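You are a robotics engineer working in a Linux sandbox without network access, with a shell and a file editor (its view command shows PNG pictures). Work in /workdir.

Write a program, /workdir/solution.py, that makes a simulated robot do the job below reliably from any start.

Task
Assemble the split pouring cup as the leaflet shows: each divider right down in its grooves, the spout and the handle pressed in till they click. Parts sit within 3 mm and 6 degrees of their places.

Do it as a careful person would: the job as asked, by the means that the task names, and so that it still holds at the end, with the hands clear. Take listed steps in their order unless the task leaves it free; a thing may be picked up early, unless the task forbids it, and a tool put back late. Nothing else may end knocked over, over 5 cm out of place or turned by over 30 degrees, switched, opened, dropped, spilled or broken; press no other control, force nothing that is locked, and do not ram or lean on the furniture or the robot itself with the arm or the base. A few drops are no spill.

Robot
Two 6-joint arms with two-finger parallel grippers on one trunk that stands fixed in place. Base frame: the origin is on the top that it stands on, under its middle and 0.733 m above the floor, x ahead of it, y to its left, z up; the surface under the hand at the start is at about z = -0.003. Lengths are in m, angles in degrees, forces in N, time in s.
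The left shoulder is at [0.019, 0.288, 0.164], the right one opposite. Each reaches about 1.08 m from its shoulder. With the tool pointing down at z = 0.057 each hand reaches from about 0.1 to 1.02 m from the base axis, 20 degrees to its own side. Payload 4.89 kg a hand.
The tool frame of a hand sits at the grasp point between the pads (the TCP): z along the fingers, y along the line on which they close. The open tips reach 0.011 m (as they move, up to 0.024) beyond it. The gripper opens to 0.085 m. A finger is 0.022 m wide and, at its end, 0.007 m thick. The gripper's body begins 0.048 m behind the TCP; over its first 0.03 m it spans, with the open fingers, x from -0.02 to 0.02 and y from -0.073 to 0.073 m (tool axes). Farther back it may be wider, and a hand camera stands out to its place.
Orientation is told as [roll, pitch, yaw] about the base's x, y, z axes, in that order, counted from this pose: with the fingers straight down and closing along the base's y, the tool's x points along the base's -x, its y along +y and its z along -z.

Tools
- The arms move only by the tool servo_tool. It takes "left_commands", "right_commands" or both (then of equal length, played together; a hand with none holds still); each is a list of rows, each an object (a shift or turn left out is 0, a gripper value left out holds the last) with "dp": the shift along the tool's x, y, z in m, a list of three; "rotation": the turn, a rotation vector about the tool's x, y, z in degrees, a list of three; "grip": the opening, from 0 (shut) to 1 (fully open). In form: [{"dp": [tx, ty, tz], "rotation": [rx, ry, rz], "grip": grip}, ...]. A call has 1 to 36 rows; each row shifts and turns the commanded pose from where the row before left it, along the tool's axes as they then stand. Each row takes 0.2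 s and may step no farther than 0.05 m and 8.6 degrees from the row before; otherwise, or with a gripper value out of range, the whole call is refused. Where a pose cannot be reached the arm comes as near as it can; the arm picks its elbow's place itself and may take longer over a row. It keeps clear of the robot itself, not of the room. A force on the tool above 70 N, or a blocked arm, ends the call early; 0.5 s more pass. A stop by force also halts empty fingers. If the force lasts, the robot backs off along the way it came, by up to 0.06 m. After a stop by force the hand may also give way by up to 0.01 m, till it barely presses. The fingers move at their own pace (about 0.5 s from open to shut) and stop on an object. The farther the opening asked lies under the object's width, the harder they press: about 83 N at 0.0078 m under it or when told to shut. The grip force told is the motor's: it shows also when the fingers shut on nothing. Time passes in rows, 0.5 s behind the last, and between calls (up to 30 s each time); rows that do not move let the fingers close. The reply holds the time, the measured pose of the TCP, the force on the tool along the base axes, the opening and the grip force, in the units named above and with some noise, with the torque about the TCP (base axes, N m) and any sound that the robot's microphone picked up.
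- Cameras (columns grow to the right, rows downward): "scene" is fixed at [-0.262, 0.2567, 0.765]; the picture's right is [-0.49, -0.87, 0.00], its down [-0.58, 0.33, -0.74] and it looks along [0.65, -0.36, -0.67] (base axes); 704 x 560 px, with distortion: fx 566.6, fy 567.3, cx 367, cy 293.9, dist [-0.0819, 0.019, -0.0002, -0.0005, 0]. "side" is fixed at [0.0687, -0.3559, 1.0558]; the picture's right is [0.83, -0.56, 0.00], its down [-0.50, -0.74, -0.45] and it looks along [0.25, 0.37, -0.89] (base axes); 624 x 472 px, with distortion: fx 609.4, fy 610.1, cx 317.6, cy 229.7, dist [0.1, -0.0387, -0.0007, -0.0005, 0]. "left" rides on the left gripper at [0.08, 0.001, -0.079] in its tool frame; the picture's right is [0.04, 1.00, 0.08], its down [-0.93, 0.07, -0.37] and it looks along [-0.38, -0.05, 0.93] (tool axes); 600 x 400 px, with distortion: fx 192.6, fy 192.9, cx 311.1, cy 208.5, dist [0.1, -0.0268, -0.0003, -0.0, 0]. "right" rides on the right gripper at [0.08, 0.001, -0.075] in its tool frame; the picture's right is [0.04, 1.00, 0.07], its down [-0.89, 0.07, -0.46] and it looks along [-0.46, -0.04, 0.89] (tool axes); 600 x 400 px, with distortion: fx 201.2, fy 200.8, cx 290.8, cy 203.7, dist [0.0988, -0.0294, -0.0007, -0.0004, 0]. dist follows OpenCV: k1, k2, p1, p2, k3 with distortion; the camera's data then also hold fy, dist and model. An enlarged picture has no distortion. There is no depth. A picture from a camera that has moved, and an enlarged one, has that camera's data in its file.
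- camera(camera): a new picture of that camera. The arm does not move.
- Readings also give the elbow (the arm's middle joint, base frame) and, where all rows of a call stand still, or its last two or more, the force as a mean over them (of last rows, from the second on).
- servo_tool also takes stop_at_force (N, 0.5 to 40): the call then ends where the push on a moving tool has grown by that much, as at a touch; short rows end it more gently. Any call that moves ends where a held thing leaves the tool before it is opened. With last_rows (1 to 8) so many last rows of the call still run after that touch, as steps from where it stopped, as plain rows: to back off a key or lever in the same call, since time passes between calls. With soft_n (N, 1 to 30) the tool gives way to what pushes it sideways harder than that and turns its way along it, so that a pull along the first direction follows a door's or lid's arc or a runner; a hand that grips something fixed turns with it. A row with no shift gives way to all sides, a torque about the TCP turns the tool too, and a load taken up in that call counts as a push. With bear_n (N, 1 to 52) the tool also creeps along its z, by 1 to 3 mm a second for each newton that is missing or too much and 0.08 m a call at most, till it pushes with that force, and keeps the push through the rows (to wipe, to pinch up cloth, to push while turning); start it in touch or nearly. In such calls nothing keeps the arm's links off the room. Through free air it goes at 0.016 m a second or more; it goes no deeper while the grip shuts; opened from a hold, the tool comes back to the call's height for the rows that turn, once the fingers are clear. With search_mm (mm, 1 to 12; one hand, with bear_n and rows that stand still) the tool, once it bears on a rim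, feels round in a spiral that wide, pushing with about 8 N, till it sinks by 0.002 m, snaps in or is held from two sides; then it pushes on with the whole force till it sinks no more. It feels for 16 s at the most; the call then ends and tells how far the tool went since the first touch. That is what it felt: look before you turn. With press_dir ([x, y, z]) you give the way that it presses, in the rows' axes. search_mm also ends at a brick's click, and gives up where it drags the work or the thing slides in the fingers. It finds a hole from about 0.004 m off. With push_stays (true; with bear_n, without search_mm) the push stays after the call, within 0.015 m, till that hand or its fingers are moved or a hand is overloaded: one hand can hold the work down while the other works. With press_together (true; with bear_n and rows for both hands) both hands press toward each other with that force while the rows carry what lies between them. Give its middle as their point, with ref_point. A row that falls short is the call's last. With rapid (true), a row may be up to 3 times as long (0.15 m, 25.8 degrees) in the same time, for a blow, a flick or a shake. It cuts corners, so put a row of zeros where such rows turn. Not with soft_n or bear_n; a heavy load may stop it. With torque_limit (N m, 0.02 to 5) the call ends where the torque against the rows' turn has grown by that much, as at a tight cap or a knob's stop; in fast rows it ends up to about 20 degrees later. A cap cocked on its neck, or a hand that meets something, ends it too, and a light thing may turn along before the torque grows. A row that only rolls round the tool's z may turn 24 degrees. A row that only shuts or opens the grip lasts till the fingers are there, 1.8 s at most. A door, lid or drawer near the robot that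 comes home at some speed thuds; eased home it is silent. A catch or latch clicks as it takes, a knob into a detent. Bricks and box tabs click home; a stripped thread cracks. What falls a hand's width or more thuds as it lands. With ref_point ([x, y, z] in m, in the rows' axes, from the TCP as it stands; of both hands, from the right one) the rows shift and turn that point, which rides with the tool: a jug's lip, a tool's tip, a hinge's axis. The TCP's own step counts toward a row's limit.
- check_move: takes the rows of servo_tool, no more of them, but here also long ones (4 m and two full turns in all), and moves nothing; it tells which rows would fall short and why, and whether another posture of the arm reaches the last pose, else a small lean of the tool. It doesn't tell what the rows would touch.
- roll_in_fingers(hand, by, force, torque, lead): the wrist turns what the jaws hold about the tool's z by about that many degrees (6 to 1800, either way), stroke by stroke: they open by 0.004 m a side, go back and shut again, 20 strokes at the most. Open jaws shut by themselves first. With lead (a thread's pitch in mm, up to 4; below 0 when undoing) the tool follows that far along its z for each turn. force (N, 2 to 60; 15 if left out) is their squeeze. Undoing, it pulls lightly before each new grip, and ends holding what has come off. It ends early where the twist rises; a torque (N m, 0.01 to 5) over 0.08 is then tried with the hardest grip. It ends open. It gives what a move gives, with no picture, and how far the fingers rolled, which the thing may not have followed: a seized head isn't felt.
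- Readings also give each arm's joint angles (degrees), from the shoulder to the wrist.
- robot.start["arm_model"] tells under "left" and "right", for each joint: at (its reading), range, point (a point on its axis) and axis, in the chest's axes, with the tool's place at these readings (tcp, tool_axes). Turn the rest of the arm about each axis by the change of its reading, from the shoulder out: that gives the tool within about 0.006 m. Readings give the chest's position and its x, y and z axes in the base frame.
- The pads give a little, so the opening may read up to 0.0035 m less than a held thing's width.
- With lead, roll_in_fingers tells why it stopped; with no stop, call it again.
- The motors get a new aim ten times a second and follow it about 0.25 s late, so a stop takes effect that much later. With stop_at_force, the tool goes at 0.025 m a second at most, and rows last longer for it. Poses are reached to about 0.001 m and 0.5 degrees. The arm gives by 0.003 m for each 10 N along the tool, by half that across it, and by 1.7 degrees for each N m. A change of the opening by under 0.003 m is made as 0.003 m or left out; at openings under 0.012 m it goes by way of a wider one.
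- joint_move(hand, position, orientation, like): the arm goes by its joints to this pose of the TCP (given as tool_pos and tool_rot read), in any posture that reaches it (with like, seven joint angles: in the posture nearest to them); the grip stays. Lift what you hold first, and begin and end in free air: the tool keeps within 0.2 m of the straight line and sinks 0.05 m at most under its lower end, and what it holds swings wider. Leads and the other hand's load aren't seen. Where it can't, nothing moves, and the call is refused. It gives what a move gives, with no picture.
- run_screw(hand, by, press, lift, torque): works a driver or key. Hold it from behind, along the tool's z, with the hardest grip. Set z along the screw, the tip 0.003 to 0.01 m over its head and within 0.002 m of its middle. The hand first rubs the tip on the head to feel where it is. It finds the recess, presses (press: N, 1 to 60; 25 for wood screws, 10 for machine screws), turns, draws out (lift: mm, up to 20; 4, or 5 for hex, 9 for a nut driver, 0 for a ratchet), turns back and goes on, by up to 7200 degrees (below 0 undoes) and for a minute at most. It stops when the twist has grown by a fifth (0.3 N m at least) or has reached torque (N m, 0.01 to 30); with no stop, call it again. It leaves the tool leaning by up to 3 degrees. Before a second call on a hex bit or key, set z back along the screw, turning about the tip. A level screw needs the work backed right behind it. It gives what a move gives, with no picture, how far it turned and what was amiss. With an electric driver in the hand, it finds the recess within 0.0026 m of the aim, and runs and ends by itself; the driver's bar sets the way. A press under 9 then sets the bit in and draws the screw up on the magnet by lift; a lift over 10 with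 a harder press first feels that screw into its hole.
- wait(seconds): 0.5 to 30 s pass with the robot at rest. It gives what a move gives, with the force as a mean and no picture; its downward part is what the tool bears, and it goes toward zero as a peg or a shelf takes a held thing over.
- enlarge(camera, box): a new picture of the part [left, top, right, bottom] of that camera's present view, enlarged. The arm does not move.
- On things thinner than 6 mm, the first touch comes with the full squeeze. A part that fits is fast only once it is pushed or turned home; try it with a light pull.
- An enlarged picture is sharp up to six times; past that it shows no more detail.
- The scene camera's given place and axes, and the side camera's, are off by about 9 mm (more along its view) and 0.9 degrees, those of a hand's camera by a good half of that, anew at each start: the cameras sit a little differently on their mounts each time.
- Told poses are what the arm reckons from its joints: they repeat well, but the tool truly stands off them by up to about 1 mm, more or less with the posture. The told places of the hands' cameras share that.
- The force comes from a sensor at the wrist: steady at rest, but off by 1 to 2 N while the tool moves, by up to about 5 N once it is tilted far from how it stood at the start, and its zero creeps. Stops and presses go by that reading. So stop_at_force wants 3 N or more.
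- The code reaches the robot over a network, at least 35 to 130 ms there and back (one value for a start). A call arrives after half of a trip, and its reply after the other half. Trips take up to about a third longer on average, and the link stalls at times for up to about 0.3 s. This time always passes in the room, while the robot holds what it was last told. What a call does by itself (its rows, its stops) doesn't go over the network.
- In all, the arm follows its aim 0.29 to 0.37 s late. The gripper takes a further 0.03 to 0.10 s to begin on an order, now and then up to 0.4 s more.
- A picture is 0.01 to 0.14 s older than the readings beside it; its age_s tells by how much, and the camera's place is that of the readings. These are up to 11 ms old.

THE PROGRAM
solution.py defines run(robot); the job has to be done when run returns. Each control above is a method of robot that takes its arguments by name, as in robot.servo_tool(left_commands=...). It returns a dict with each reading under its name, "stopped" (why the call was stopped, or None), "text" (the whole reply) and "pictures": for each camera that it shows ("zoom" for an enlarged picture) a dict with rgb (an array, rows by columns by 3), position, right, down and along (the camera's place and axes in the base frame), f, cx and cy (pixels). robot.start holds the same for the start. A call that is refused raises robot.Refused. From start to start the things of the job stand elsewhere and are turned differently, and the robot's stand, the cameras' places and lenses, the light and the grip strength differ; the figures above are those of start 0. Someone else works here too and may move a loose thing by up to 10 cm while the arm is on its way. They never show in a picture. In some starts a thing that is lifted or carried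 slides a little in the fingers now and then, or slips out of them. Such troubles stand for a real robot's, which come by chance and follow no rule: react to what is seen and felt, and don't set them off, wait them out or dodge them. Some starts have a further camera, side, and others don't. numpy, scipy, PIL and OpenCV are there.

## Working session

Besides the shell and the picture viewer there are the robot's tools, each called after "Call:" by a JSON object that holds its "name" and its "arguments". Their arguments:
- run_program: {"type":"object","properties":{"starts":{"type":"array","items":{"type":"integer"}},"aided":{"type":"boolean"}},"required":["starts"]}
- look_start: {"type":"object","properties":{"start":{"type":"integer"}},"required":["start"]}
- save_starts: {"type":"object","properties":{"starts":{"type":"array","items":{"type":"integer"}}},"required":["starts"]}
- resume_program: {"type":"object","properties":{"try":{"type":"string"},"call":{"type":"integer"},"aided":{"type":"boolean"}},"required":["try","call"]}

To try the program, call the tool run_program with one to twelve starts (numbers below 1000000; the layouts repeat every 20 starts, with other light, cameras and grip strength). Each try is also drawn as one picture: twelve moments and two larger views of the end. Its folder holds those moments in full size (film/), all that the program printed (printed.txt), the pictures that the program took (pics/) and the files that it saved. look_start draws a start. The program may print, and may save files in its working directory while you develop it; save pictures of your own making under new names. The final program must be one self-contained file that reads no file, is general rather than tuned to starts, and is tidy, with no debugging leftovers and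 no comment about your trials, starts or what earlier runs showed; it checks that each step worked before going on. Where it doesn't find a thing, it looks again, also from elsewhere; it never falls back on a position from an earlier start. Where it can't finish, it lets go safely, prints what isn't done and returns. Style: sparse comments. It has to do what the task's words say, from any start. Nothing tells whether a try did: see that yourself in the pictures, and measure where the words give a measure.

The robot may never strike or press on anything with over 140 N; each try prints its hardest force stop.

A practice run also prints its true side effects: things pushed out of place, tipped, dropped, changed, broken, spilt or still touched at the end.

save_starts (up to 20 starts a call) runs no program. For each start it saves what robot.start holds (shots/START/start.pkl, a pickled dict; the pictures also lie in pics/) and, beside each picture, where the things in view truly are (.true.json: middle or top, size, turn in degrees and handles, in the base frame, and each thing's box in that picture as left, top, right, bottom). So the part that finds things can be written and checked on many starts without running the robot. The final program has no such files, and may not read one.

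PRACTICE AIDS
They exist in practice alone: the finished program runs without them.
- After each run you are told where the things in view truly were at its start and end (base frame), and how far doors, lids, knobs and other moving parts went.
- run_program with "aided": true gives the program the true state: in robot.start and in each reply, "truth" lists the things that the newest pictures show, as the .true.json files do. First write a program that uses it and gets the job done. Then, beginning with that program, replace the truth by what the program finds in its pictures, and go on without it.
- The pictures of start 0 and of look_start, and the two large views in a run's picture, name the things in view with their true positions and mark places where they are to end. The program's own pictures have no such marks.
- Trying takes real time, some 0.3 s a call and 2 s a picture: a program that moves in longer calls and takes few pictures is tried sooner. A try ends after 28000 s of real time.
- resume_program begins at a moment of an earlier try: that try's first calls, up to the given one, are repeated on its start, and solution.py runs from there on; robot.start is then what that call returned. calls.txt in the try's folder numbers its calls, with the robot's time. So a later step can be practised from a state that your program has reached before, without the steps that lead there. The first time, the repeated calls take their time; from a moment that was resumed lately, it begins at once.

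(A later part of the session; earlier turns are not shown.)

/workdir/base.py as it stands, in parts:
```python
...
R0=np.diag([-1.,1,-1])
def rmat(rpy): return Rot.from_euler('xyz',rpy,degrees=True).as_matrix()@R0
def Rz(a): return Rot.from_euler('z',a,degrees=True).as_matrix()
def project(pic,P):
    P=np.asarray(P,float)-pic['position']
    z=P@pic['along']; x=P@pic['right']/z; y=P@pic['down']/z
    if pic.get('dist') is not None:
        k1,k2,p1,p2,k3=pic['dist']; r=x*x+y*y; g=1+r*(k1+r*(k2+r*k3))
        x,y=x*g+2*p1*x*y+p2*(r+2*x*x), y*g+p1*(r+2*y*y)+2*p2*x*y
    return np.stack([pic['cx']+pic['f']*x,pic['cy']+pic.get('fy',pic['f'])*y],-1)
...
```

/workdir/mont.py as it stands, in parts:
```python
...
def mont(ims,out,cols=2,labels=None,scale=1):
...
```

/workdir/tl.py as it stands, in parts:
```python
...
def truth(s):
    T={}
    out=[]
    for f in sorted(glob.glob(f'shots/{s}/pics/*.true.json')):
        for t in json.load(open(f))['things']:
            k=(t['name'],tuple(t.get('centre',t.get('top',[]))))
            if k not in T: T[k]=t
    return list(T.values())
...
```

Call:
{"name": "run_program", "arguments": {"starts": [0,1,3,12,16,30,35,57], "aided": true}}

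```text
start 0: the program ran to its end; ended at 65 s after 54 calls; force stops 0; side effects: none; picture: runs/008_start0/film.png
truly, at the start (base frame, m): wide divider middle [0.382, -0.267, 0.06], turned -75.0 degrees; medium divider middle [0.285, 0.105, 0.06], turned -75.0 degrees; medium divider middle [0.399, -0.331, 0.06], turned -75.0 degrees; narrow divider middle [0.365, -0.204, 0.06], turned -75.0 degrees; narrow divider middle [0.268, 0.169, 0.06], turned -75.0 degrees; cup spout middle [0.274, -0.264, 0.048], turned -115.0 degrees; cup handle middle [0.16, 0.119, 0.052], turned -150.0 degrees; split cup leaflet middle [0.549, 0.01, 0.129], turned -75.0 degrees; split pouring cup middle [0.325, -0.048, 0.049], turned -165.0 degrees
truly, at the end (base frame, m): wide divider middle [0.382, -0.267, 0.06], turned -75.0 degrees; medium divider middle [0.285, 0.105, 0.06], turned -75.0 degrees; medium divider middle [0.399, -0.331, 0.06], turned -75.0 degrees; narrow divider middle [0.365, -0.204, 0.06], turned -75.0 degrees; narrow divider middle [0.268, 0.169, 0.06], turned -75.0 degrees; cup spout middle [0.274, -0.264, 0.048], turned -115.0 degrees; cup handle middle [0.16, 0.119, 0.052], turned -150.0 degrees; split pouring cup middle [0.325, -0.048, 0.049], turned -165.0 degrees; split cup work board middle [0.297, -0.055, 0.035], turned -75.0 degrees; split cup leaflet middle [0.549, 0.01, 0.129], turned -75.0 degrees

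start 1: the program ran to its end; ended at 62 s after 54 calls; force stops 0; side effects: none; picture: runs/008_start1/film.png
truly, at the start (base frame, m): wide divider middle [0.405, -0.253, 0.059], turned -84.0 degrees; medium divider middle [0.36, 0.148, 0.059], turned -84.0 degrees; medium divider middle [0.412, -0.322, 0.059], turned -84.0 degrees; narrow divider middle [0.397, -0.185, 0.059], turned -84.0 degrees; narrow divider middle [0.352, 0.216, 0.059], turned -84.0 degrees; cup spout middle [0.293, -0.234, 0.047], turned -124.0 degrees; cup handle middle [0.233, 0.181, 0.051], turned -159.0 degrees; split cup leaflet middle [0.623, -0.004, 0.125], turned -84.0 degrees; split pouring cup middle [0.378, -0.017, 0.048], turned -174.0 degrees; split cup work board middle [0.349, -0.021, 0.033], turned -84.0 degrees
truly, at the end (base frame, m): wide divider middle [0.405, -0.253, 0.059], turned -84.0 degrees; medium divider middle [0.36, 0.148, 0.059], turned -84.0 degrees; medium divider middle [0.412, -0.322, 0.059], turned -84.0 degrees; narrow divider middle [0.397, -0.185, 0.059], turned -84.0 degrees; narrow divider middle [0.352, 0.216, 0.059], turned -84.0 degrees; cup spout middle [0.293, -0.234, 0.047], turned -124.0 degrees; cup handle middle [0.233, 0.181, 0.051], turned -159.0 degrees; split pouring cup middle [0.378, -0.017, 0.048], turned -174.0 degrees; split cup work board middle [0.349, -0.021, 0.033], turned -84.0 degrees; split cup leaflet middle [0.623, -0.004, 0.125], turned -84.0 degrees

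start 3: the program ran to its end; ended at 62 s after 54 calls; force stops 0; side effects: none; picture: runs/008_start3/film.png
truly, at the start (base frame, m): wide divider middle [0.367, -0.258, 0.06], turned -94.0 degrees; medium divider middle [0.394, 0.12, 0.06], turned -94.0 degrees; medium divider middle [0.362, -0.323, 0.06], turned -94.0 degrees; narrow divider middle [0.371, -0.193, 0.06], turned -94.0 degrees; narrow divider middle [0.399, 0.185, 0.06], turned -94.0 degrees; cup spout middle [0.261, -0.212, 0.049], turned 46.0 degrees; cup handle middle [0.282, 0.173, 0.053], turned -169.0 degrees; split cup leaflet middle [0.614, -0.052, 0.131], turned -94.0 degrees; split pouring cup middle [0.383, -0.035, 0.05], turned 176.0 degrees; split cup work board middle [0.355, -0.033, 0.036], turned -94.0 degrees
truly, at the end (base frame, m): wide divider middle [0.367, -0.258, 0.06], turned -94.0 degrees; medium divider middle [0.394, 0.12, 0.06], turned -94.0 degrees; medium divider middle [0.362, -0.323, 0.06], turned -94.0 degrees; narrow divider middle [0.371, -0.193, 0.06], turned -94.0 degrees; narrow divider middle [0.399, 0.185, 0.06], turned -94.0 degrees; cup spout middle [0.261, -0.212, 0.049], turned 46.0 degrees; cup handle middle [0.282, 0.173, 0.053], turned -169.0 degrees; split pouring cup middle [0.383, -0.035, 0.05], turned 176.0 degrees; split cup work board middle [0.355, -0.033, 0.036], turned -94.0 degrees; split cup leaflet middle [0.614, -0.052, 0.131], turned -94.0 degrees

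start 12: the program ran to its end; ended at 65 s after 54 calls; force stops 0; side effects: none; picture: runs/008_start12/film.png
truly, at the start (base frame, m): wide divider middle [0.348, -0.242, 0.067], turned -94.0 degrees; medium divider middle [0.378, 0.162, 0.067], turned -94.0 degrees; medium divider middle [0.343, -0.312, 0.067], turned -94.0 degrees; narrow divider middle [0.353, -0.173, 0.067], turned -94.0 degrees; narrow divider middle [0.383, 0.229, 0.067], turned -94.0 degrees; cup spout middle [0.242, -0.204, 0.054], turned -134.0 degrees; cup handle middle [0.259, 0.216, 0.058], turned -169.0 degrees; split cup leaflet middle [0.608, -0.039, 0.132], turned -94.0 degrees; split pouring cup middle [0.365, -0.007, 0.055], turned 176.0 degrees; split cup work board middle [0.336, -0.004, 0.04], turned -94.0 degrees
truly, at the end (base frame, m): wide divider middle [0.348, -0.242, 0.067], turned -94.0 degrees; medium divider middle [0.378, 0.162, 0.067], turned -94.0 degrees; medium divider middle [0.343, -0.312, 0.067], turned -94.0 degrees; narrow divider middle [0.353, -0.173, 0.067], turned -94.0 degrees; narrow divider middle [0.383, 0.229, 0.067], turned -94.0 degrees; cup spout middle [0.242, -0.204, 0.054], turned -134.0 degrees; cup handle middle [0.259, 0.216, 0.058], turned -169.0 degrees; split pouring cup middle [0.365, -0.007, 0.055], turned 176.0 degrees; split cup work board middle [0.336, -0.004, 0.04], turned -94.0 degrees; split cup leaflet middle [0.608, -0.039, 0.132], turned -94.0 degrees

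start 16: the program ran to its end; ended at 63 s after 54 calls; force stops 0; side effects: none; picture: runs/008_start16/film.png
truly, at the start (base frame, m): wide divider middle [0.415, -0.218, 0.059], turned -82.0 degrees; medium divider middle [0.365, 0.158, 0.059], turned -82.0 degrees; medium divider middle [0.424, -0.283, 0.059], turned -82.0 degrees; narrow divider middle [0.407, -0.154, 0.059], turned -82.0 degrees; narrow divider middle [0.357, 0.223, 0.059], turned -82.0 degrees; cup spout middle [0.31, -0.202, 0.047], turned -122.0 degrees; cup handle middle [0.245, 0.187, 0.051], turned -157.0 degrees; split cup leaflet middle [0.621, 0.023, 0.129], turned -82.0 degrees; split pouring cup middle [0.386, 0.003, 0.048], turned -172.0 degrees; split cup work board middle [0.358, 0.0, 0.034], turned -82.0 degrees
truly, at the end (base frame, m): wide divider middle [0.415, -0.218, 0.059], turned -82.0 degrees; medium divider middle [0.365, 0.158, 0.059], turned -82.0 degrees; medium divider middle [0.424, -0.283, 0.059], turned -82.0 degrees; narrow divider middle [0.407, -0.154, 0.059], turned -82.0 degrees; narrow divider middle [0.357, 0.223, 0.059], turned -82.0 degrees; cup spout middle [0.31, -0.202, 0.047], turned -122.0 degrees; cup handle middle [0.245, 0.187, 0.051], turned -157.0 degrees; split pouring cup middle [0.386, 0.003, 0.048], turned -172.0 degrees; split cup work board middle [0.358, 0.0, 0.034], turned -82.0 degrees; split cup leaflet middle [0.621, 0.023, 0.129], turned -82.0 degrees

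start 30: the program ran to its end; ended at 62 s after 54 calls; force stops 0; side effects: none; picture: runs/008_start30/film.png
truly, at the start (base frame, m): wide divider middle [0.407, -0.129, 0.063], turned -86.0 degrees; medium divider middle [0.377, 0.266, 0.063], turned -86.0 degrees; medium divider middle [0.412, -0.197, 0.063], turned -86.0 degrees; narrow divider middle [0.402, -0.062, 0.063], turned -86.0 degrees; narrow divider middle [0.371, 0.333, 0.063], turned -86.0 degrees; cup spout middle [0.299, -0.108, 0.051], turned -126.0 degrees; cup handle middle [0.253, 0.301, 0.055], turned -161.0 degrees; split cup leaflet middle [0.621, 0.119, 0.131], turned -86.0 degrees; split pouring cup middle [0.389, 0.101, 0.052], turned -176.0 degrees; split cup work board middle [0.36, 0.099, 0.038], turned -86.0 degrees
truly, at the end (base frame, m): wide divider middle [0.407, -0.129, 0.063], turned -86.0 degrees; medium divider middle [0.377, 0.266, 0.063], turned -86.0 degrees; medium divider middle [0.412, -0.197, 0.063], turned -86.0 degrees; narrow divider middle [0.402, -0.062, 0.063], turned -86.0 degrees; narrow divider middle [0.371, 0.333, 0.063], turned -86.0 degrees; cup spout middle [0.299, -0.108, 0.051], turned -126.0 degrees; cup handle middle [0.253, 0.301, 0.055], turned -161.0 degrees; split pouring cup middle [0.389, 0.101, 0.052], turned -176.0 degrees; split cup work board middle [0.36, 0.099, 0.038], turned -86.0 degrees; split cup leaflet middle [0.621, 0.119, 0.131], turned -86.0 degrees

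start 35: the program crashed; ended at 60 s after 43 calls; force stops 0; side effects: none; picture: runs/008_start35/film.png
truly, at the start (base frame, m): wide divider middle [0.25, -0.151, 0.056], turned -104.0 degrees; medium divider middle [0.343, 0.235, 0.056], turned -104.0 degrees; medium divider middle [0.235, -0.216, 0.056], turned -104.0 degrees; narrow divider middle [0.266, -0.085, 0.056], turned -104.0 degrees; narrow divider middle [0.359, 0.301, 0.056], turned -104.0 degrees; cup spout middle [0.154, -0.095, 0.044], turned -144.0 degrees; cup handle middle [0.237, 0.308, 0.048], turned -179.0 degrees; split cup leaflet middle [0.53, 0.022, 0.123], turned -104.0 degrees; split pouring cup middle [0.305, 0.076, 0.045], turned 166.0 degrees
truly, at the end (base frame, m): wide divider middle [0.25, -0.151, 0.056], turned -104.0 degrees; medium divider middle [0.343, 0.235, 0.056], turned -104.0 degrees; medium divider middle [0.235, -0.216, 0.056], turned -104.0 degrees; narrow divider middle [0.266, -0.085, 0.056], turned -104.0 degrees; narrow divider middle [0.359, 0.301, 0.056], turned -104.0 degrees; cup spout middle [0.154, -0.095, 0.044], turned -144.0 degrees; cup handle middle [0.237, 0.308, 0.048], turned -179.0 degrees; split pouring cup middle [0.305, 0.076, 0.045], turned 166.0 degrees; split cup work board middle [0.277, 0.083, 0.03], turned -104.0 degrees; split cup leaflet middle [0.53, 0.022, 0.123], turned -104.0 degrees
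Traceback (most recent call last):
  File "solution.py", line 562, in run
    rig.move({h:[h.looking_from(P[h]+B[:3,:3]@(-50,dy,185),job.yaw,0)] for h in job.hands})
    ~~~~~~~~^^^^^^^^^^^^^^^^^^^^^^^^^^^^^^^^^^^^^^^^^^^^^^^^^^^^^^^^^^^^^^^^^^^^^^^^^^^^^^^
  File "solution.py", line 474, in move
    raise Trouble(stopped or "an arm fell short of its aim")
<run_path>.Trouble: stopped in row 5 (right hand): the arm was blocked (forearm on something outside); the commanded pose is now the measured one

start 57: the program ran to its end; ended at 64 s after 54 calls; force stops 0; side effects: none; picture: runs/008_start57/film.png
truly, at the start (base frame, m): wide divider middle [0.355, -0.181, 0.064], turned -99.0 degrees; medium divider middle [0.416, 0.22, 0.064], turned -99.0 degrees; medium divider middle [0.345, -0.25, 0.064], turned -99.0 degrees; narrow divider middle [0.366, -0.113, 0.064], turned -99.0 degrees; narrow divider middle [0.426, 0.288, 0.064], turned -99.0 degrees; cup spout middle [0.253, -0.133, 0.051], turned -139.0 degrees; cup handle middle [0.301, 0.285, 0.055], turned -174.0 degrees; split cup leaflet middle [0.63, 0.004, 0.129], turned -99.0 degrees; split pouring cup middle [0.391, 0.055, 0.052], turned 171.0 degrees; split cup work board middle [0.362, 0.059, 0.037], turned -99.0 degrees
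truly, at the end (base frame, m): wide divider middle [0.355, -0.181, 0.064], turned -99.0 degrees; medium divider middle [0.416, 0.22, 0.064], turned -99.0 degrees; medium divider middle [0.345, -0.25, 0.064], turned -99.0 degrees; narrow divider middle [0.366, -0.113, 0.064], turned -99.0 degrees; narrow divider middle [0.426, 0.288, 0.064], turned -99.0 degrees; cup spout middle [0.253, -0.133, 0.051], turned -139.0 degrees; cup handle middle [0.301, 0.285, 0.055], turned -174.0 degrees; split pouring cup middle [0.391, 0.055, 0.052], turned 171.0 degrees; split cup work board middle [0.362, 0.059, 0.037], turned -99.0 degrees; split cup leaflet middle [0.63, 0.004, 0.129], turned -99.0 degrees
```

```bash
cd /workdir; grep -H "cup\|>>" runs/008*/log.txt | cut -c1-200; cat > rec.py <<'E'
import pickle,cv2,numpy as np,glob
def load(run):
    out=[]
    with open(glob.glob(f'runs/{run}/record.pkl')[0],'rb') as f:
        while True:
            try: n,kw,r=pickle.load(f)
            except EOFError: break
            for p in r['pictures'].values(): p['rgb']=cv2.imdecode(p['rgb'],1)
            out.append((n,kw,r))
    return out
E
python3 -c "
from rec import *
r=load('008_start35'); print(r[-1][2]['text'])"; ls runs/008_start35/film
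```

```text
runs/008_start0/log.txt:[29] cup [324.79 -48.08  86.79] 14.333 0.986 0.976 [-0.18  0.1   0.05]
runs/008_start1/log.txt:[29] cup [377.85 -17.18  86.87] 6.153 1.038 0.97 [0.23 0.12 0.08]
runs/008_start12/log.txt:[29] cup [365.41  -6.59  93.75] -4.174 1.047 0.971 [-0.1   0.21 -0.08]
runs/008_start16/log.txt:[29] cup [385.97   3.38  85.03] 7.254 0.975 0.982 [-0.01  0.05 -0.02]
runs/008_start3/log.txt:[29] cup [382.63 -35.55  86.36] -4.357 0.975 0.98 [-0.12 -0.18 -0.15]
runs/008_start30/log.txt:[29] cup [389.42 100.7   90.34] 4.468 1.019 0.97 [-0.16 -0.05 -0.1 ]
runs/008_start35/log.txt:[29] cup [305.04  76.16  83.23] -13.251 1.017 0.974 [-0.05  0.12  0.23]
runs/008_start35/log.txt:[43]    >> 59.5 ['the right forearm leant on something, up to 144 N', 'hardest press of base, trunk or arm so far: 79 N', 'stops so far: 1', 'stopped in row 5 (right hand): th
runs/008_start57/log.txt:[29] cup [391.34  54.7   91.6 ] -8.37 1.037 0.976 [-0.05 -0.04 -0.17]
time_s: 59.5
left_tool_pos: [0.2802, 0.2448, 0.1576]
left_tool_rot: [0.2, -0.3, -13.1]
left_force: [-0.2, -0.7, -0.1]
left_wrist_torque: [0.09, -0.01, 0.01]
left_gripper_width: 0.0851
left_grasp_force: 0.0
left_joint angles: [10.3, -32.0, 0.0, 140.6, 109.0, 90.2, -2.8]
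left_elbow: [-0.1629, 0.4531, 0.525]
right_tool_pos: [0.1938, -0.1424, 0.1525]
right_tool_rot: [-0.2, 0.2, -13.5]
right_force: [0.4, -0.4, 0.4]
right_wrist_torque: [0.06, 0.05, 0.0]
right_gripper_width: 0.0851
right_grasp_force: 0.0
right_joint angles: [38.5, -25.4, 0.0, 138.4, 112.7, 90.0, 51.9]
right_elbow: [-0.0871, -0.5279, 0.548]
left joints allow a turn about the tool's z of: [170.0, -170.0]
right joints allow a turn about the tool's z of: [120.0, -220.0]
the right forearm leant on something, up to 144 N
chest position: [-0.0003, -0.0001, 0.1642]
chest axes: [[1.0, 0.0, 0.0], [0.0, 1.0, 0.0], [0.0, 0.0, 1.0]]
hardest press of base, trunk or arm so far: 79 N
stops so far: 1
stopped in row 5 (right hand): the arm was blocked (forearm on something outside); the commanded pose is now the measured one
00_0s.png
01_5s.png
02_12s.png
03_12s.png
04_19s.png
05_27s.png
06_32s.png
07_39s.png
08_48s.png
09_48s.png
10_55s.png
11_60s.png
```

View /workdir/runs/008_start35/film.png

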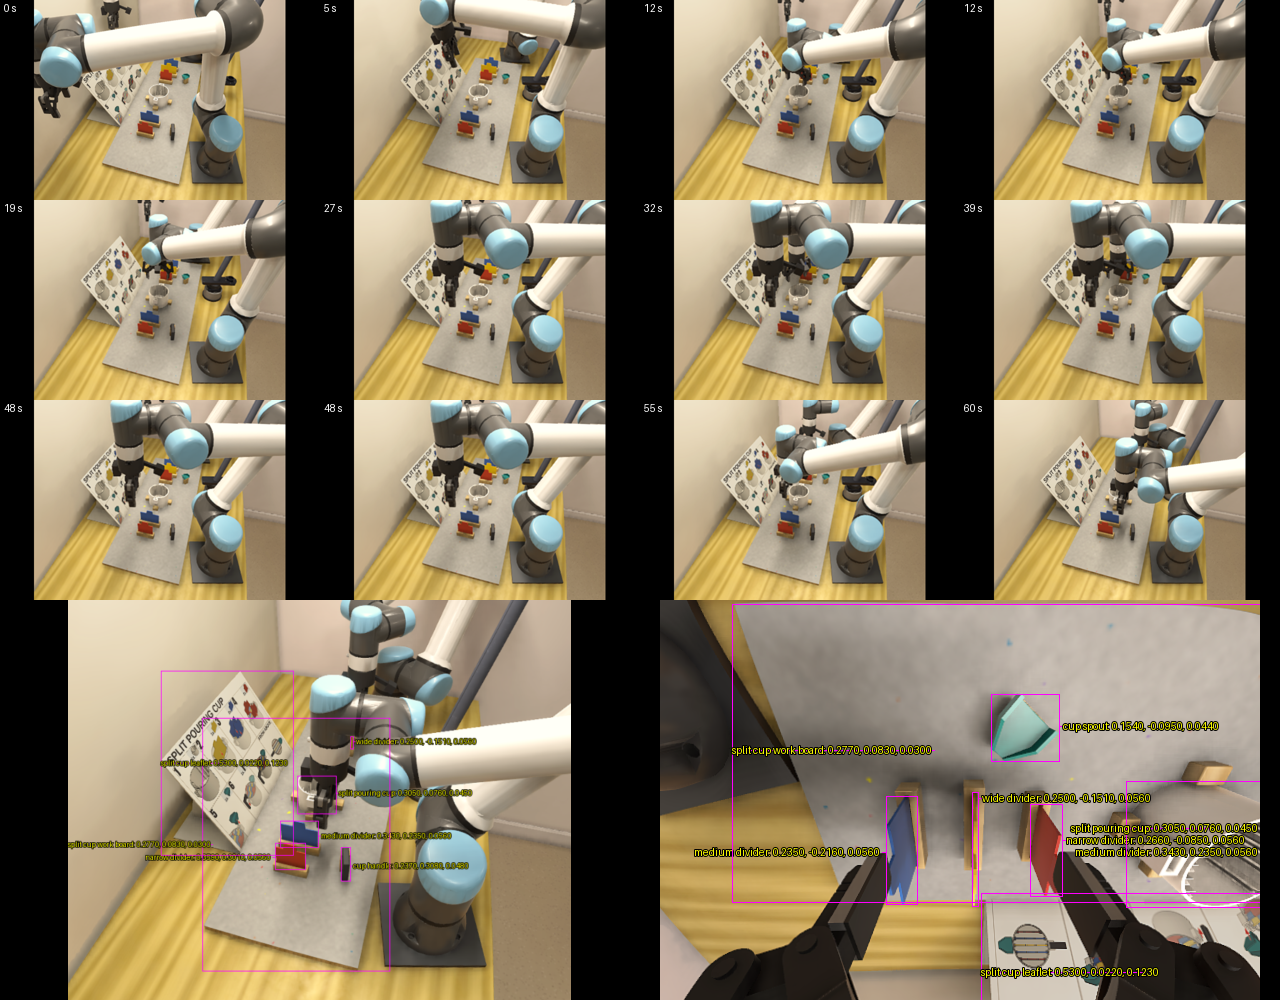

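```bash
cd /workdir && cat > room.py <<'E'
import pickle,numpy as np,cv2,sys
from base import *; from tl import truth; from mont import mont
out=[];lab=[]
for s,cam in[(0,'scene'),(1,'scene'),(2,'scene'),(4,'scene'),(15,'side'),(13,'side'),(14,'side'),(8,'scene'),(3,'scene'),(6,'scene'),(9,'scene'),(16,'scene')]:
    d=pickle.load(open(f'shots/{s}/start.pkl','rb')); T=truth(s); t=[t for t in T if 'pouring' in t['name']][0]; l=[t for t in T if 'leaflet' in t['name']][0]
    B=Rz(t['yaw']+180); c=np.array(t['centre']); c[2]=l['foot_top_z'][0]
    u,v=np.meshgrid(np.arange(1.2,-1.2,-0.004),np.arange(0.7,-0.7,-0.004))
    P=c+u[...,None]*B[:,1]+v[...,None]*B[:,0]
    p=d['pictures'][cam]; uv=project(p,P).astype(np.float32)
    q=P-p['position']; uv[np.linalg.norm(q,axis=2)>1.45*(q@p['along'])]=-1
    im=cv2.remap(p['rgb'][:,:,::-1],uv[...,0],uv[...,1],cv2.INTER_CUBIC)
    for y in(-0.7,-0.8): cv2.line(im,(int((1.2-y)/0.004),0),(int((1.2-y)/0.004),400),(255,0,255),1)
    for x in(0.4,): cv2.line(im,(0,int((0.7-x)/0.004)),(900,int((0.7-x)/0.004)),(255,0,255),1)
    out.append(im); lab.append(str(s))
mont(out,'v/a.png',3,lab)
E
python3 room.py
```

```text
(no output)
```

View /workdir/v/a.png

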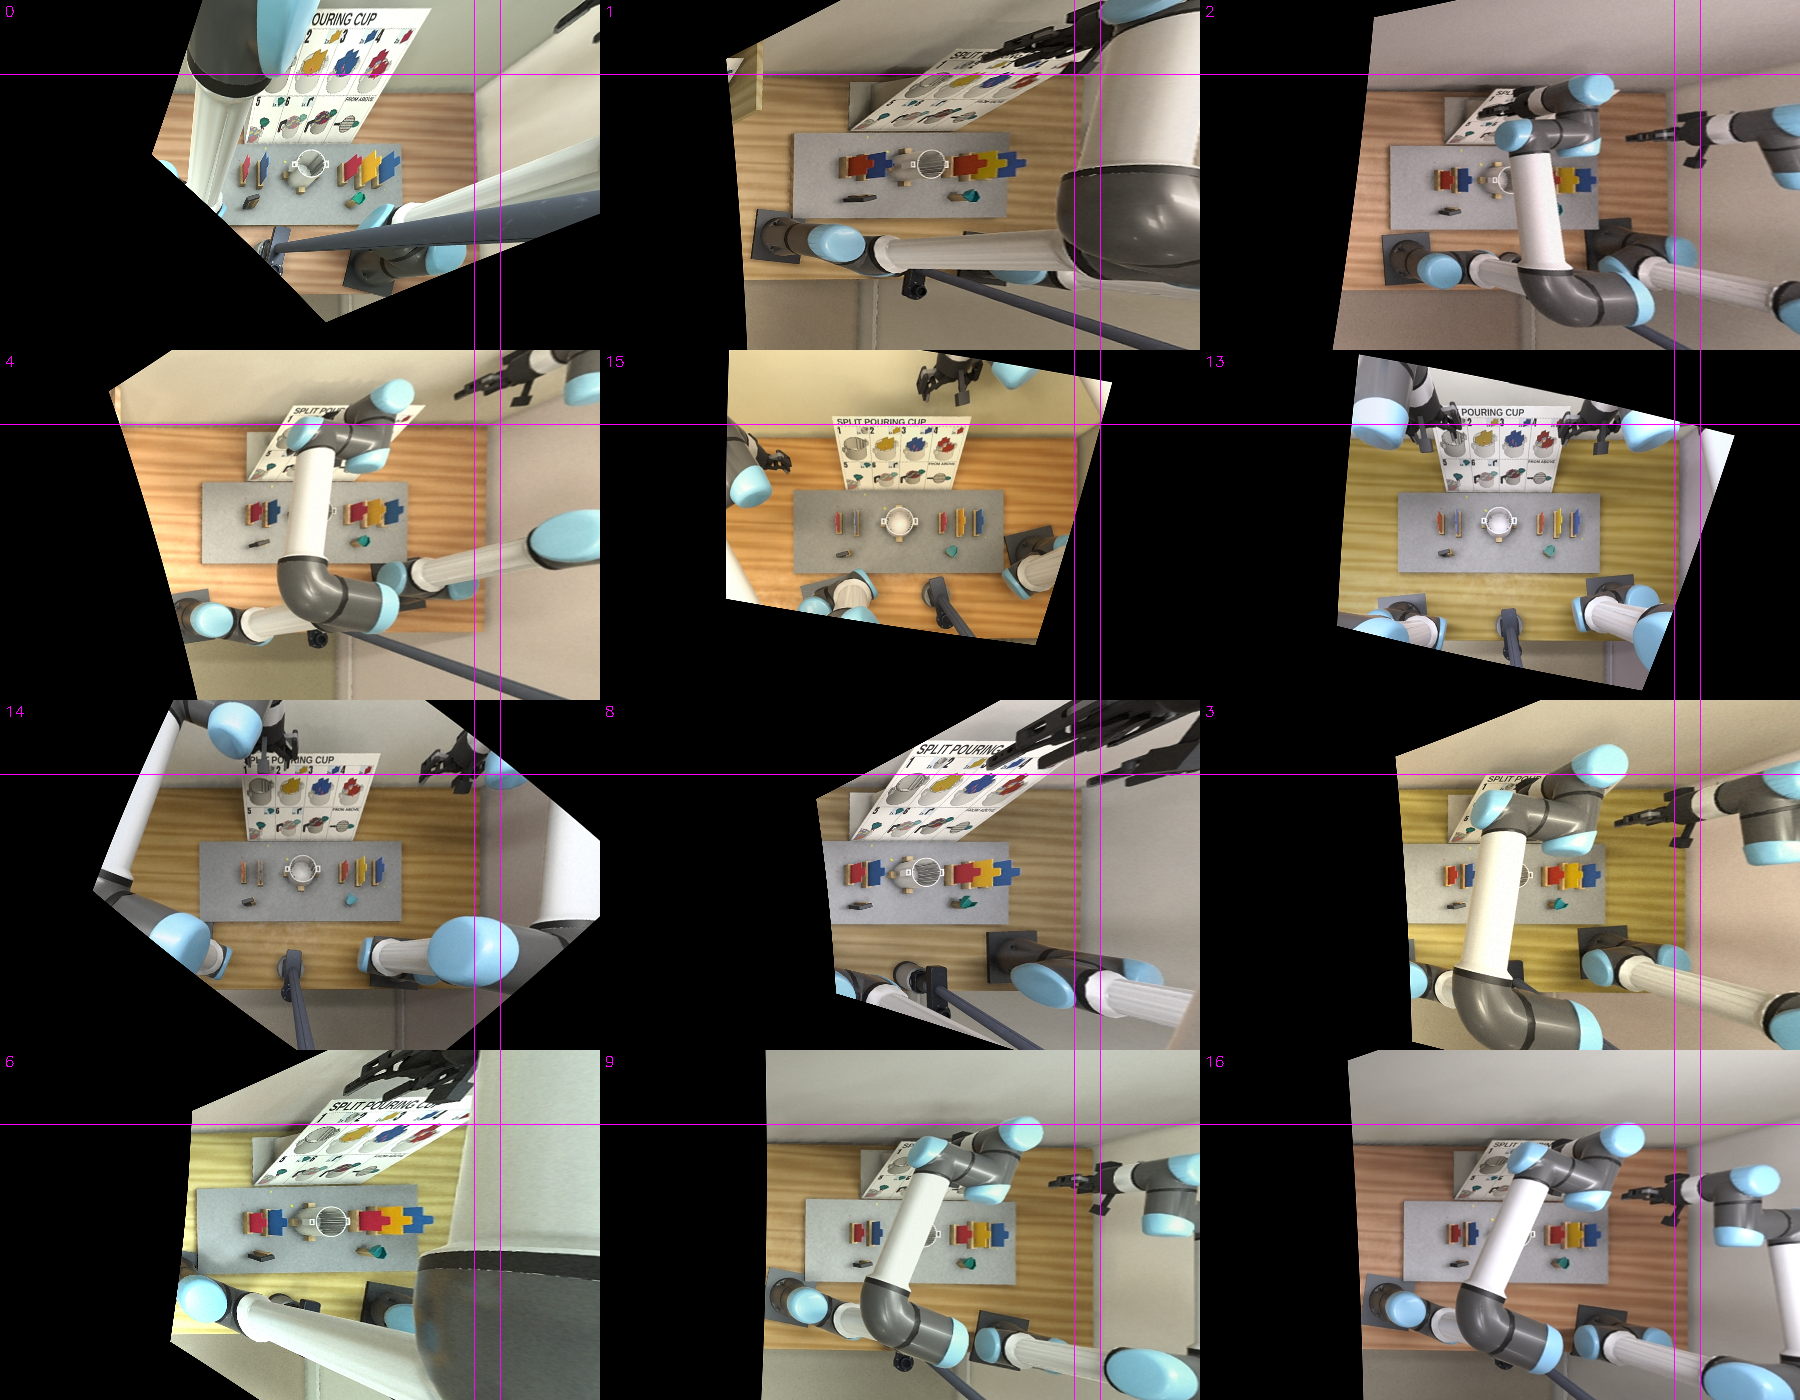

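```bash
cd /workdir && cat > room2.py <<'E'
import pickle,numpy as np,cv2,sys
from base import *; from tl import truth
def ik(side,p,R):
    z=R[:,2]; W=p-142*z; S=np.array([60,side*420,164.]); d=W-S
    r=np.hypot(*d[:2]); a=np.arctan2(d[1],d[0])+side*np.arcsin(133.3/r)
    f=np.array([np.cos(a),np.sin(a),0]); n=np.cross([0,0,1],f)
    ax=np.cross(z,n); ax/=np.linalg.norm(ax)
    w=d-100*ax; u,v=w@f,w[2]; L=np.hypot(u,v)
    t=np.arctan2(v,u)+np.arccos(np.clip((425**2+L*L-392**2)/(2*425*L),-1,1))
    return S+425*(np.cos(t)*f+[0,0,np.sin(t)])-side*7*n,L
print(ik(-1,np.array([193.8,-142.4,152.5]),R0))
for s in range(20):
    d=pickle.load(open(f'shots/{s}/start.pkl','rb')); T=truth(s); t=[t for t in T if 'pouring' in t['name']][0]; l=[t for t in T if 'leaflet' in t['name']][0]
    yaw=t['yaw']+180; B=Rz(yaw); c=np.array(t['centre']); c[2]=l['foot_top_z'][0]
    ys=np.arange(-0.55,-0.9,-0.004); ws=[]
    for cam,p in d['pictures'].items():
        u,v=np.meshgrid(ys,np.arange(0.3,-0.3,-0.01)); P=c+u[...,None]*B[:,1]+v[...,None]*B[:,0]
        uv=project(p,P).astype(np.float32); q=P-p['position']; uv[np.linalg.norm(q,axis=2)>1.9*(q@p['along'])]=-9
        S=cv2.remap(cv2.cvtColor(p['rgb'],cv2.COLOR_RGB2HSV)[...,1].astype(np.float32),uv[...,0],uv[...,1],cv2.INTER_LINEAR,borderValue=np.nan)
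        g=np.nansum(np.clip(S[:,:-4]-S[:,4:],-40,40),0); ws.append((g.max(),ys[g.argmax()+2]))
    wall=max(ws)[1]*1000; c*=1000; o=[]
    for t in sorted([t for t in T if ('div' in t['name'] or 'spout' in t['name']) and t['centre'][1]*1000<c[1]],key=lambda t:t['name']):
        p=np.array(t['centre'])*1000; p[2]=t['foot_top_z'][1]*1000+10
        cl=lambda R:min((ik(-1,p+[0,0,h],R)[0]-c)@B[:,1]-wall-50 for h in(0,100))
        o.append(f"{t['name'][:6]} {cl(R0):4.0f} lean{cl(rmat([0,25,yaw])):4.0f} L{ik(1,p+[0,0,100],R0)[1]:4.0f}")
    print(f'{s:2d} wall {wall:.0f} base {(np.array([60,-420,0])-c)@B[:,1]:.0f} |',' | '.join(o))
E
python3 room2.py
```

```text
(array([ -16.14696834, -471.90449346,  578.94766269]), np.float64(220.5843875612543))
 0 wall -718 base -291 | cup sp  384 lean 383 L 624 | medium  378 lean 368 L 739 | narrow  384 lean 384 L 613 | wide d  380 lean 375 L 675
 1 wall -582 base -368 | cup sp  157 lean 164 L 601 | medium  165 lean 161 L 736 | narrow  166 lean 174 L 611 | wide d  171 lean 171 L 673
 2 wall -666 base -483 | cup sp   70 lean  96 L 507 | medium  116 lean 128 L 652 | narrow  120 lean 138 L 535 | wide d  104 lean 123 L 593
 3 wall -738 base -407 | cup sp  230 lean 255 L 571 | medium  289 lean 288 L 717 | narrow  269 lean 284 L 606 | wide d  272 lean 281 L 661
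 4 wall -742 base -377 | cup sp  266 lean 290 L 616 | medium  332 lean 325 L 754 | narrow  294 lean 310 L 644 | wide d  312 lean 317 L 699
 5 wall -558 base -507 | cup sp  -86 lean -68 L 476 | medium  -80 lean -45 L 621 | narrow  -38 lean -18 L 513 | wide d  -76 lean -45 L 566
 6 wall -726 base -327 | cup sp  356 lean 355 L 621 | medium  350 lean 342 L 749 | narrow  352 lean 356 L 619 | wide d  353 lean 350 L 683
 7 wall -702 base -334 | cup sp  322 lean 324 L 584 | medium  314 lean 310 L 703 | narrow  323 lean 327 L 581 | wide d  321 lean 321 L 641
 8 wall -722 base -440 | cup sp  200 lean 219 L 537 | medium  235 lean 237 L 691 | narrow  233 lean 247 L 578 | wide d  225 lean 236 L 634
 9 wall -706 base -355 | cup sp  302 lean 306 L 589 | medium  294 lean 291 L 719 | narrow  310 lean 315 L 597 | wide d  306 lean 306 L 657
10 wall -694 base -497 | cup sp  145 lean 159 L 490 | medium  150 lean 157 L 629 | narrow  178 lean 190 L 515 | wide d  158 lean 169 L 571
11 wall -726 base -314 | cup sp  369 lean 369 L 600 | medium  366 lean 357 L 727 | narrow  365 lean 368 L 602 | wide d  366 lean 363 L 664
12 wall -738 base -433 | cup sp  188 lean 217 L 560 | medium  263 lean 262 L 703 | narrow  234 lean 253 L 584 | wide d  235 lean 249 L 642
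13 wall -706 base -452 | cup sp  163 lean 185 L 546 | medium  200 lean 206 L 685 | narrow  202 lean 217 L 579 | wide d  191 lean 205 L 631
14 wall -710 base -386 | cup sp  253 lean 267 L 565 | medium  277 lean 275 L 705 | narrow  276 lean 286 L 588 | wide d  277 lean 281 L 646
15 wall -702 base -541 | cup sp   46 lean  54 L 433 | medium   -3 lean  39 L 578 | narrow   80 lean  96 L 469 | wide d   27 lean  56 L 523
16 wall -734 base -374 | cup sp  303 lean 312 L 578 | medium  310 lean 308 L 707 | narrow  318 lean 326 L 589 | wide d  316 lean 318 L 647
17 wall -746 base -521 | cup sp  131 lean 151 L 496 | medium  146 lean 164 L 646 | narrow  176 lean 193 L 538 | wide d  150 lean 170 L 591
18 wall -666 base -510 | cup sp   24 lean  39 L 462 | medium   20 lean  56 L 617 | narrow   65 lean  85 L 510 | wide d   26 lean  57 L 562
19 wall -734 base -525 | cup sp   79 lean  95 L 464 | medium   71 lean 107 L 612 | narrow  124 lean 144 L 505 | wide d   83 lean 113 L 557
```

```bash
cd /workdir && ls && cat src/p1_base.py src/p2_shapes.py
```

```text
ba1.py
base.py
cal9.npy
ex1.py
ex2.py
ex3.py
ex4.py
ex5.py
geo.py
lf.py
m1.py
m2.py
m3.py
mont.py
pics
rec.py
room.py
room2.py
runs
shots
solution.py
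src
start0
tl.py
v
"""Assembles the split pouring cup.

Lengths are in mm and angles in degrees. A pose is a 4 x 4 matrix, in the base frame unless named otherwise.
"""
import itertools

import cv2
import numpy as np
from numpy.linalg import inv, norm
from scipy.ndimage import map_coordinates
from scipy.optimize import least_squares
from scipy.spatial.transform import Rotation

X, Y, Z = np.eye(3)
DOWN = np.diag([-1.0, 1.0, -1.0, 1.0])


class Trouble(Exception):
    """A step didn't work."""


# ---------------------------------------------------------------- poses

def pose(at=(0, 0, 0), turn=(0, 0, 0)):
    result = np.eye(4)
    result[:3, :3] = cv2.Rodrigues(np.radians(np.asarray(turn, float)))[0]
    result[:3, 3] = at
    return result


def place(frame, points):
    return np.asarray(points, float) @ frame[:3, :3].T + frame[:3, 3]


def moved_to(frame, point):
    return pose(point - frame[:3, 3]) @ frame


def turn_of(frame):
    return Rotation.from_matrix(frame[:3, :3]).as_rotvec(degrees=True)


def unit(vectors):
    return vectors / np.maximum(norm(vectors, axis=-1, keepdims=True), 1e-9)


def heading(vector):
    return np.degrees(np.arctan2(vector[1], vector[0]))


def toward(yaw):
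    yaw = np.radians(yaw)
    return np.stack([np.cos(yaw), np.sin(yaw), 0 * yaw], -1)


def angle_between(a, b):
    return np.degrees(np.arccos(np.clip(unit(a) @ unit(b), -1, 1)))


def wrap(angle):
    return (angle + 180) % 360 - 180


def tool_pose(at, yaw, pitch=0):
    return pose(at, yaw * Z) @ pose(turn=pitch * Y) @ DOWN


# ---------------------------------------------------------------- shapes
# A shape is a list of convex pieces at nominal size; the kit's scale is measured on the cup.
# The cup's frame lies in the middle of its rim, with y toward the handle's socket.

RIM_OUT, RIM_IN, CUP_HEIGHT, CUP_DEPTH = 50.25, 47.45, 76.0, 72.2
SOCKET_DROP, SOCKET_END, SOCKET_HOLE, SPOUT_SOCKET, HANDLE_SOCKET = 3.6, 66.0, 58.15, 12.35, 10.4
GROOVE_PITCH, DIVIDER_HEIGHT = 15.7, 90.3
BOARD_THICKNESS = 15.0


def box(xs, ys, zs):
    return np.array(list(itertools.product(xs, ys, zs)), float)


def loft(*levels):
    """The hull of centred rectangles, each given as (half length, half width, height)."""
    return np.vstack([box((-x, x), (-y, y), (z,)) for x, y, z in levels])


def rounded_box(xs, ys, zs, cut):
    spans = np.array([xs, ys, zs], float)
    return np.vstack([box(*(spans + np.outer(1 - axis, (cut, -cut)))) for axis in (X, Y, Z)])


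def divider_shape(width, k=(72.2, 90.3, 15.1, 13.2, 10.8, 1.2, 3.0, 3.3)):
    half = width / 2
    return [loft((half - k[6], 0.5, 0), (half, k[5], k[7]), (half, k[5], k[0])),
            loft((k[2], k[5], k[0] - 1), (k[3], k[5], k[1] - 2.8), (k[4], k[5], k[1]))]


def peg(half, t=2.9, n=18.5):
    return loft((t - 1.3, half - 1.3, -n), (t, half, 2.5 - n), (t, half, 1))


def spout_shape(k=(-6.5, 10.5, 33, 19.05, 7.7, 3.5, 17.5, 7, 3, 7.5, 2.9, 18.5)):
    rear, knee, nose = (k[0], k[3], k[6]), (k[1], k[3], k[6]), (k[2], k[4], k[7])
    floor = np.vstack([box((x,), (-y, y), (0, k[5])) for x, y, _ in (rear, knee, nose)])
    walls = [np.vstack([box((x,), (side * y, side * (y - k[8])), (1, z)) for x, y, z in ends])
             for side in (-1, 1) for ends in ((rear, knee), (knee, nose))]
    return [peg(*k[9:12]), floor] + walls


def handle_shape(k=(-5.3, 28.3, 40.3, 7.55, 12, -55.3, 1.3, 5.5, 2.9, 18.5)):
    return [peg(*k[7:10]), rounded_box((k[0], k[2]), (-k[3], k[3]), (0, k[4]), k[6]),
            rounded_box((k[1], k[2]), (-k[3], k[3]), (k[5], k[4]), k[6])]


def tip_reach(opening):
    """How far the finger tips stand beyond the TCP."""
    return np.interp(opening, (0, 15, 38, 50, 65, 75, 85), (24, 24, 23, 21.5, 18.3, 15.2, 11))


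def gripper_shape(opening):
    gap, tip = opening / 2, tip_reach(opening)
    pieces = []
    for side in (-1, 1):
        pad = box((-11, 11), (gap, gap + 7.5), (tip - 38, tip))
        back = box((-7.5, 7.5), (gap + 7, gap + 14), (tip - 38, tip - 7))
        link = np.vstack([box((-14, 14), (gap, gap + 17), (tip - 38,)),
                          box((-20, 20), (gap, gap + 36), (tip - 54,)),
                          box((-20, 20), (gap / 2, 52 + gap / 2), (-60,))])
        pieces += [piece * (1, side, 1) for piece in (pad, back, link)]
    return pieces


def placed(frame, shape):
    return [place(frame, piece) for piece in shape]


def cup_edges():
    """Points on the outline of the cup's bright top faces, and the way into the face from each."""
    ring = toward(np.arange(0, 360, 3.0))
    free = ring[np.abs(ring[:, 0]) > 0.28]
    points, inward = [RIM_OUT * free, RIM_IN * ring], [-free, ring]
    for side, half in ((-1, SPOUT_SOCKET), (1, HANDLE_SOCKET)):
        along = side * np.linspace(53, SOCKET_END - 1, 10)
        for xs, ys, way in ((np.linspace(1 - half, half - 1, 10), (side * SOCKET_END,), -side * Y),
                            ((half,), along, -X), ((-half,), along, X)):
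            points.append(box(xs, ys, (-SOCKET_DROP,)))
            inward.append(np.tile(way, (10, 1)))
    return np.vstack(points), np.vstack(inward)


CUP_POINTS, CUP_INWARD = cup_edges()
```

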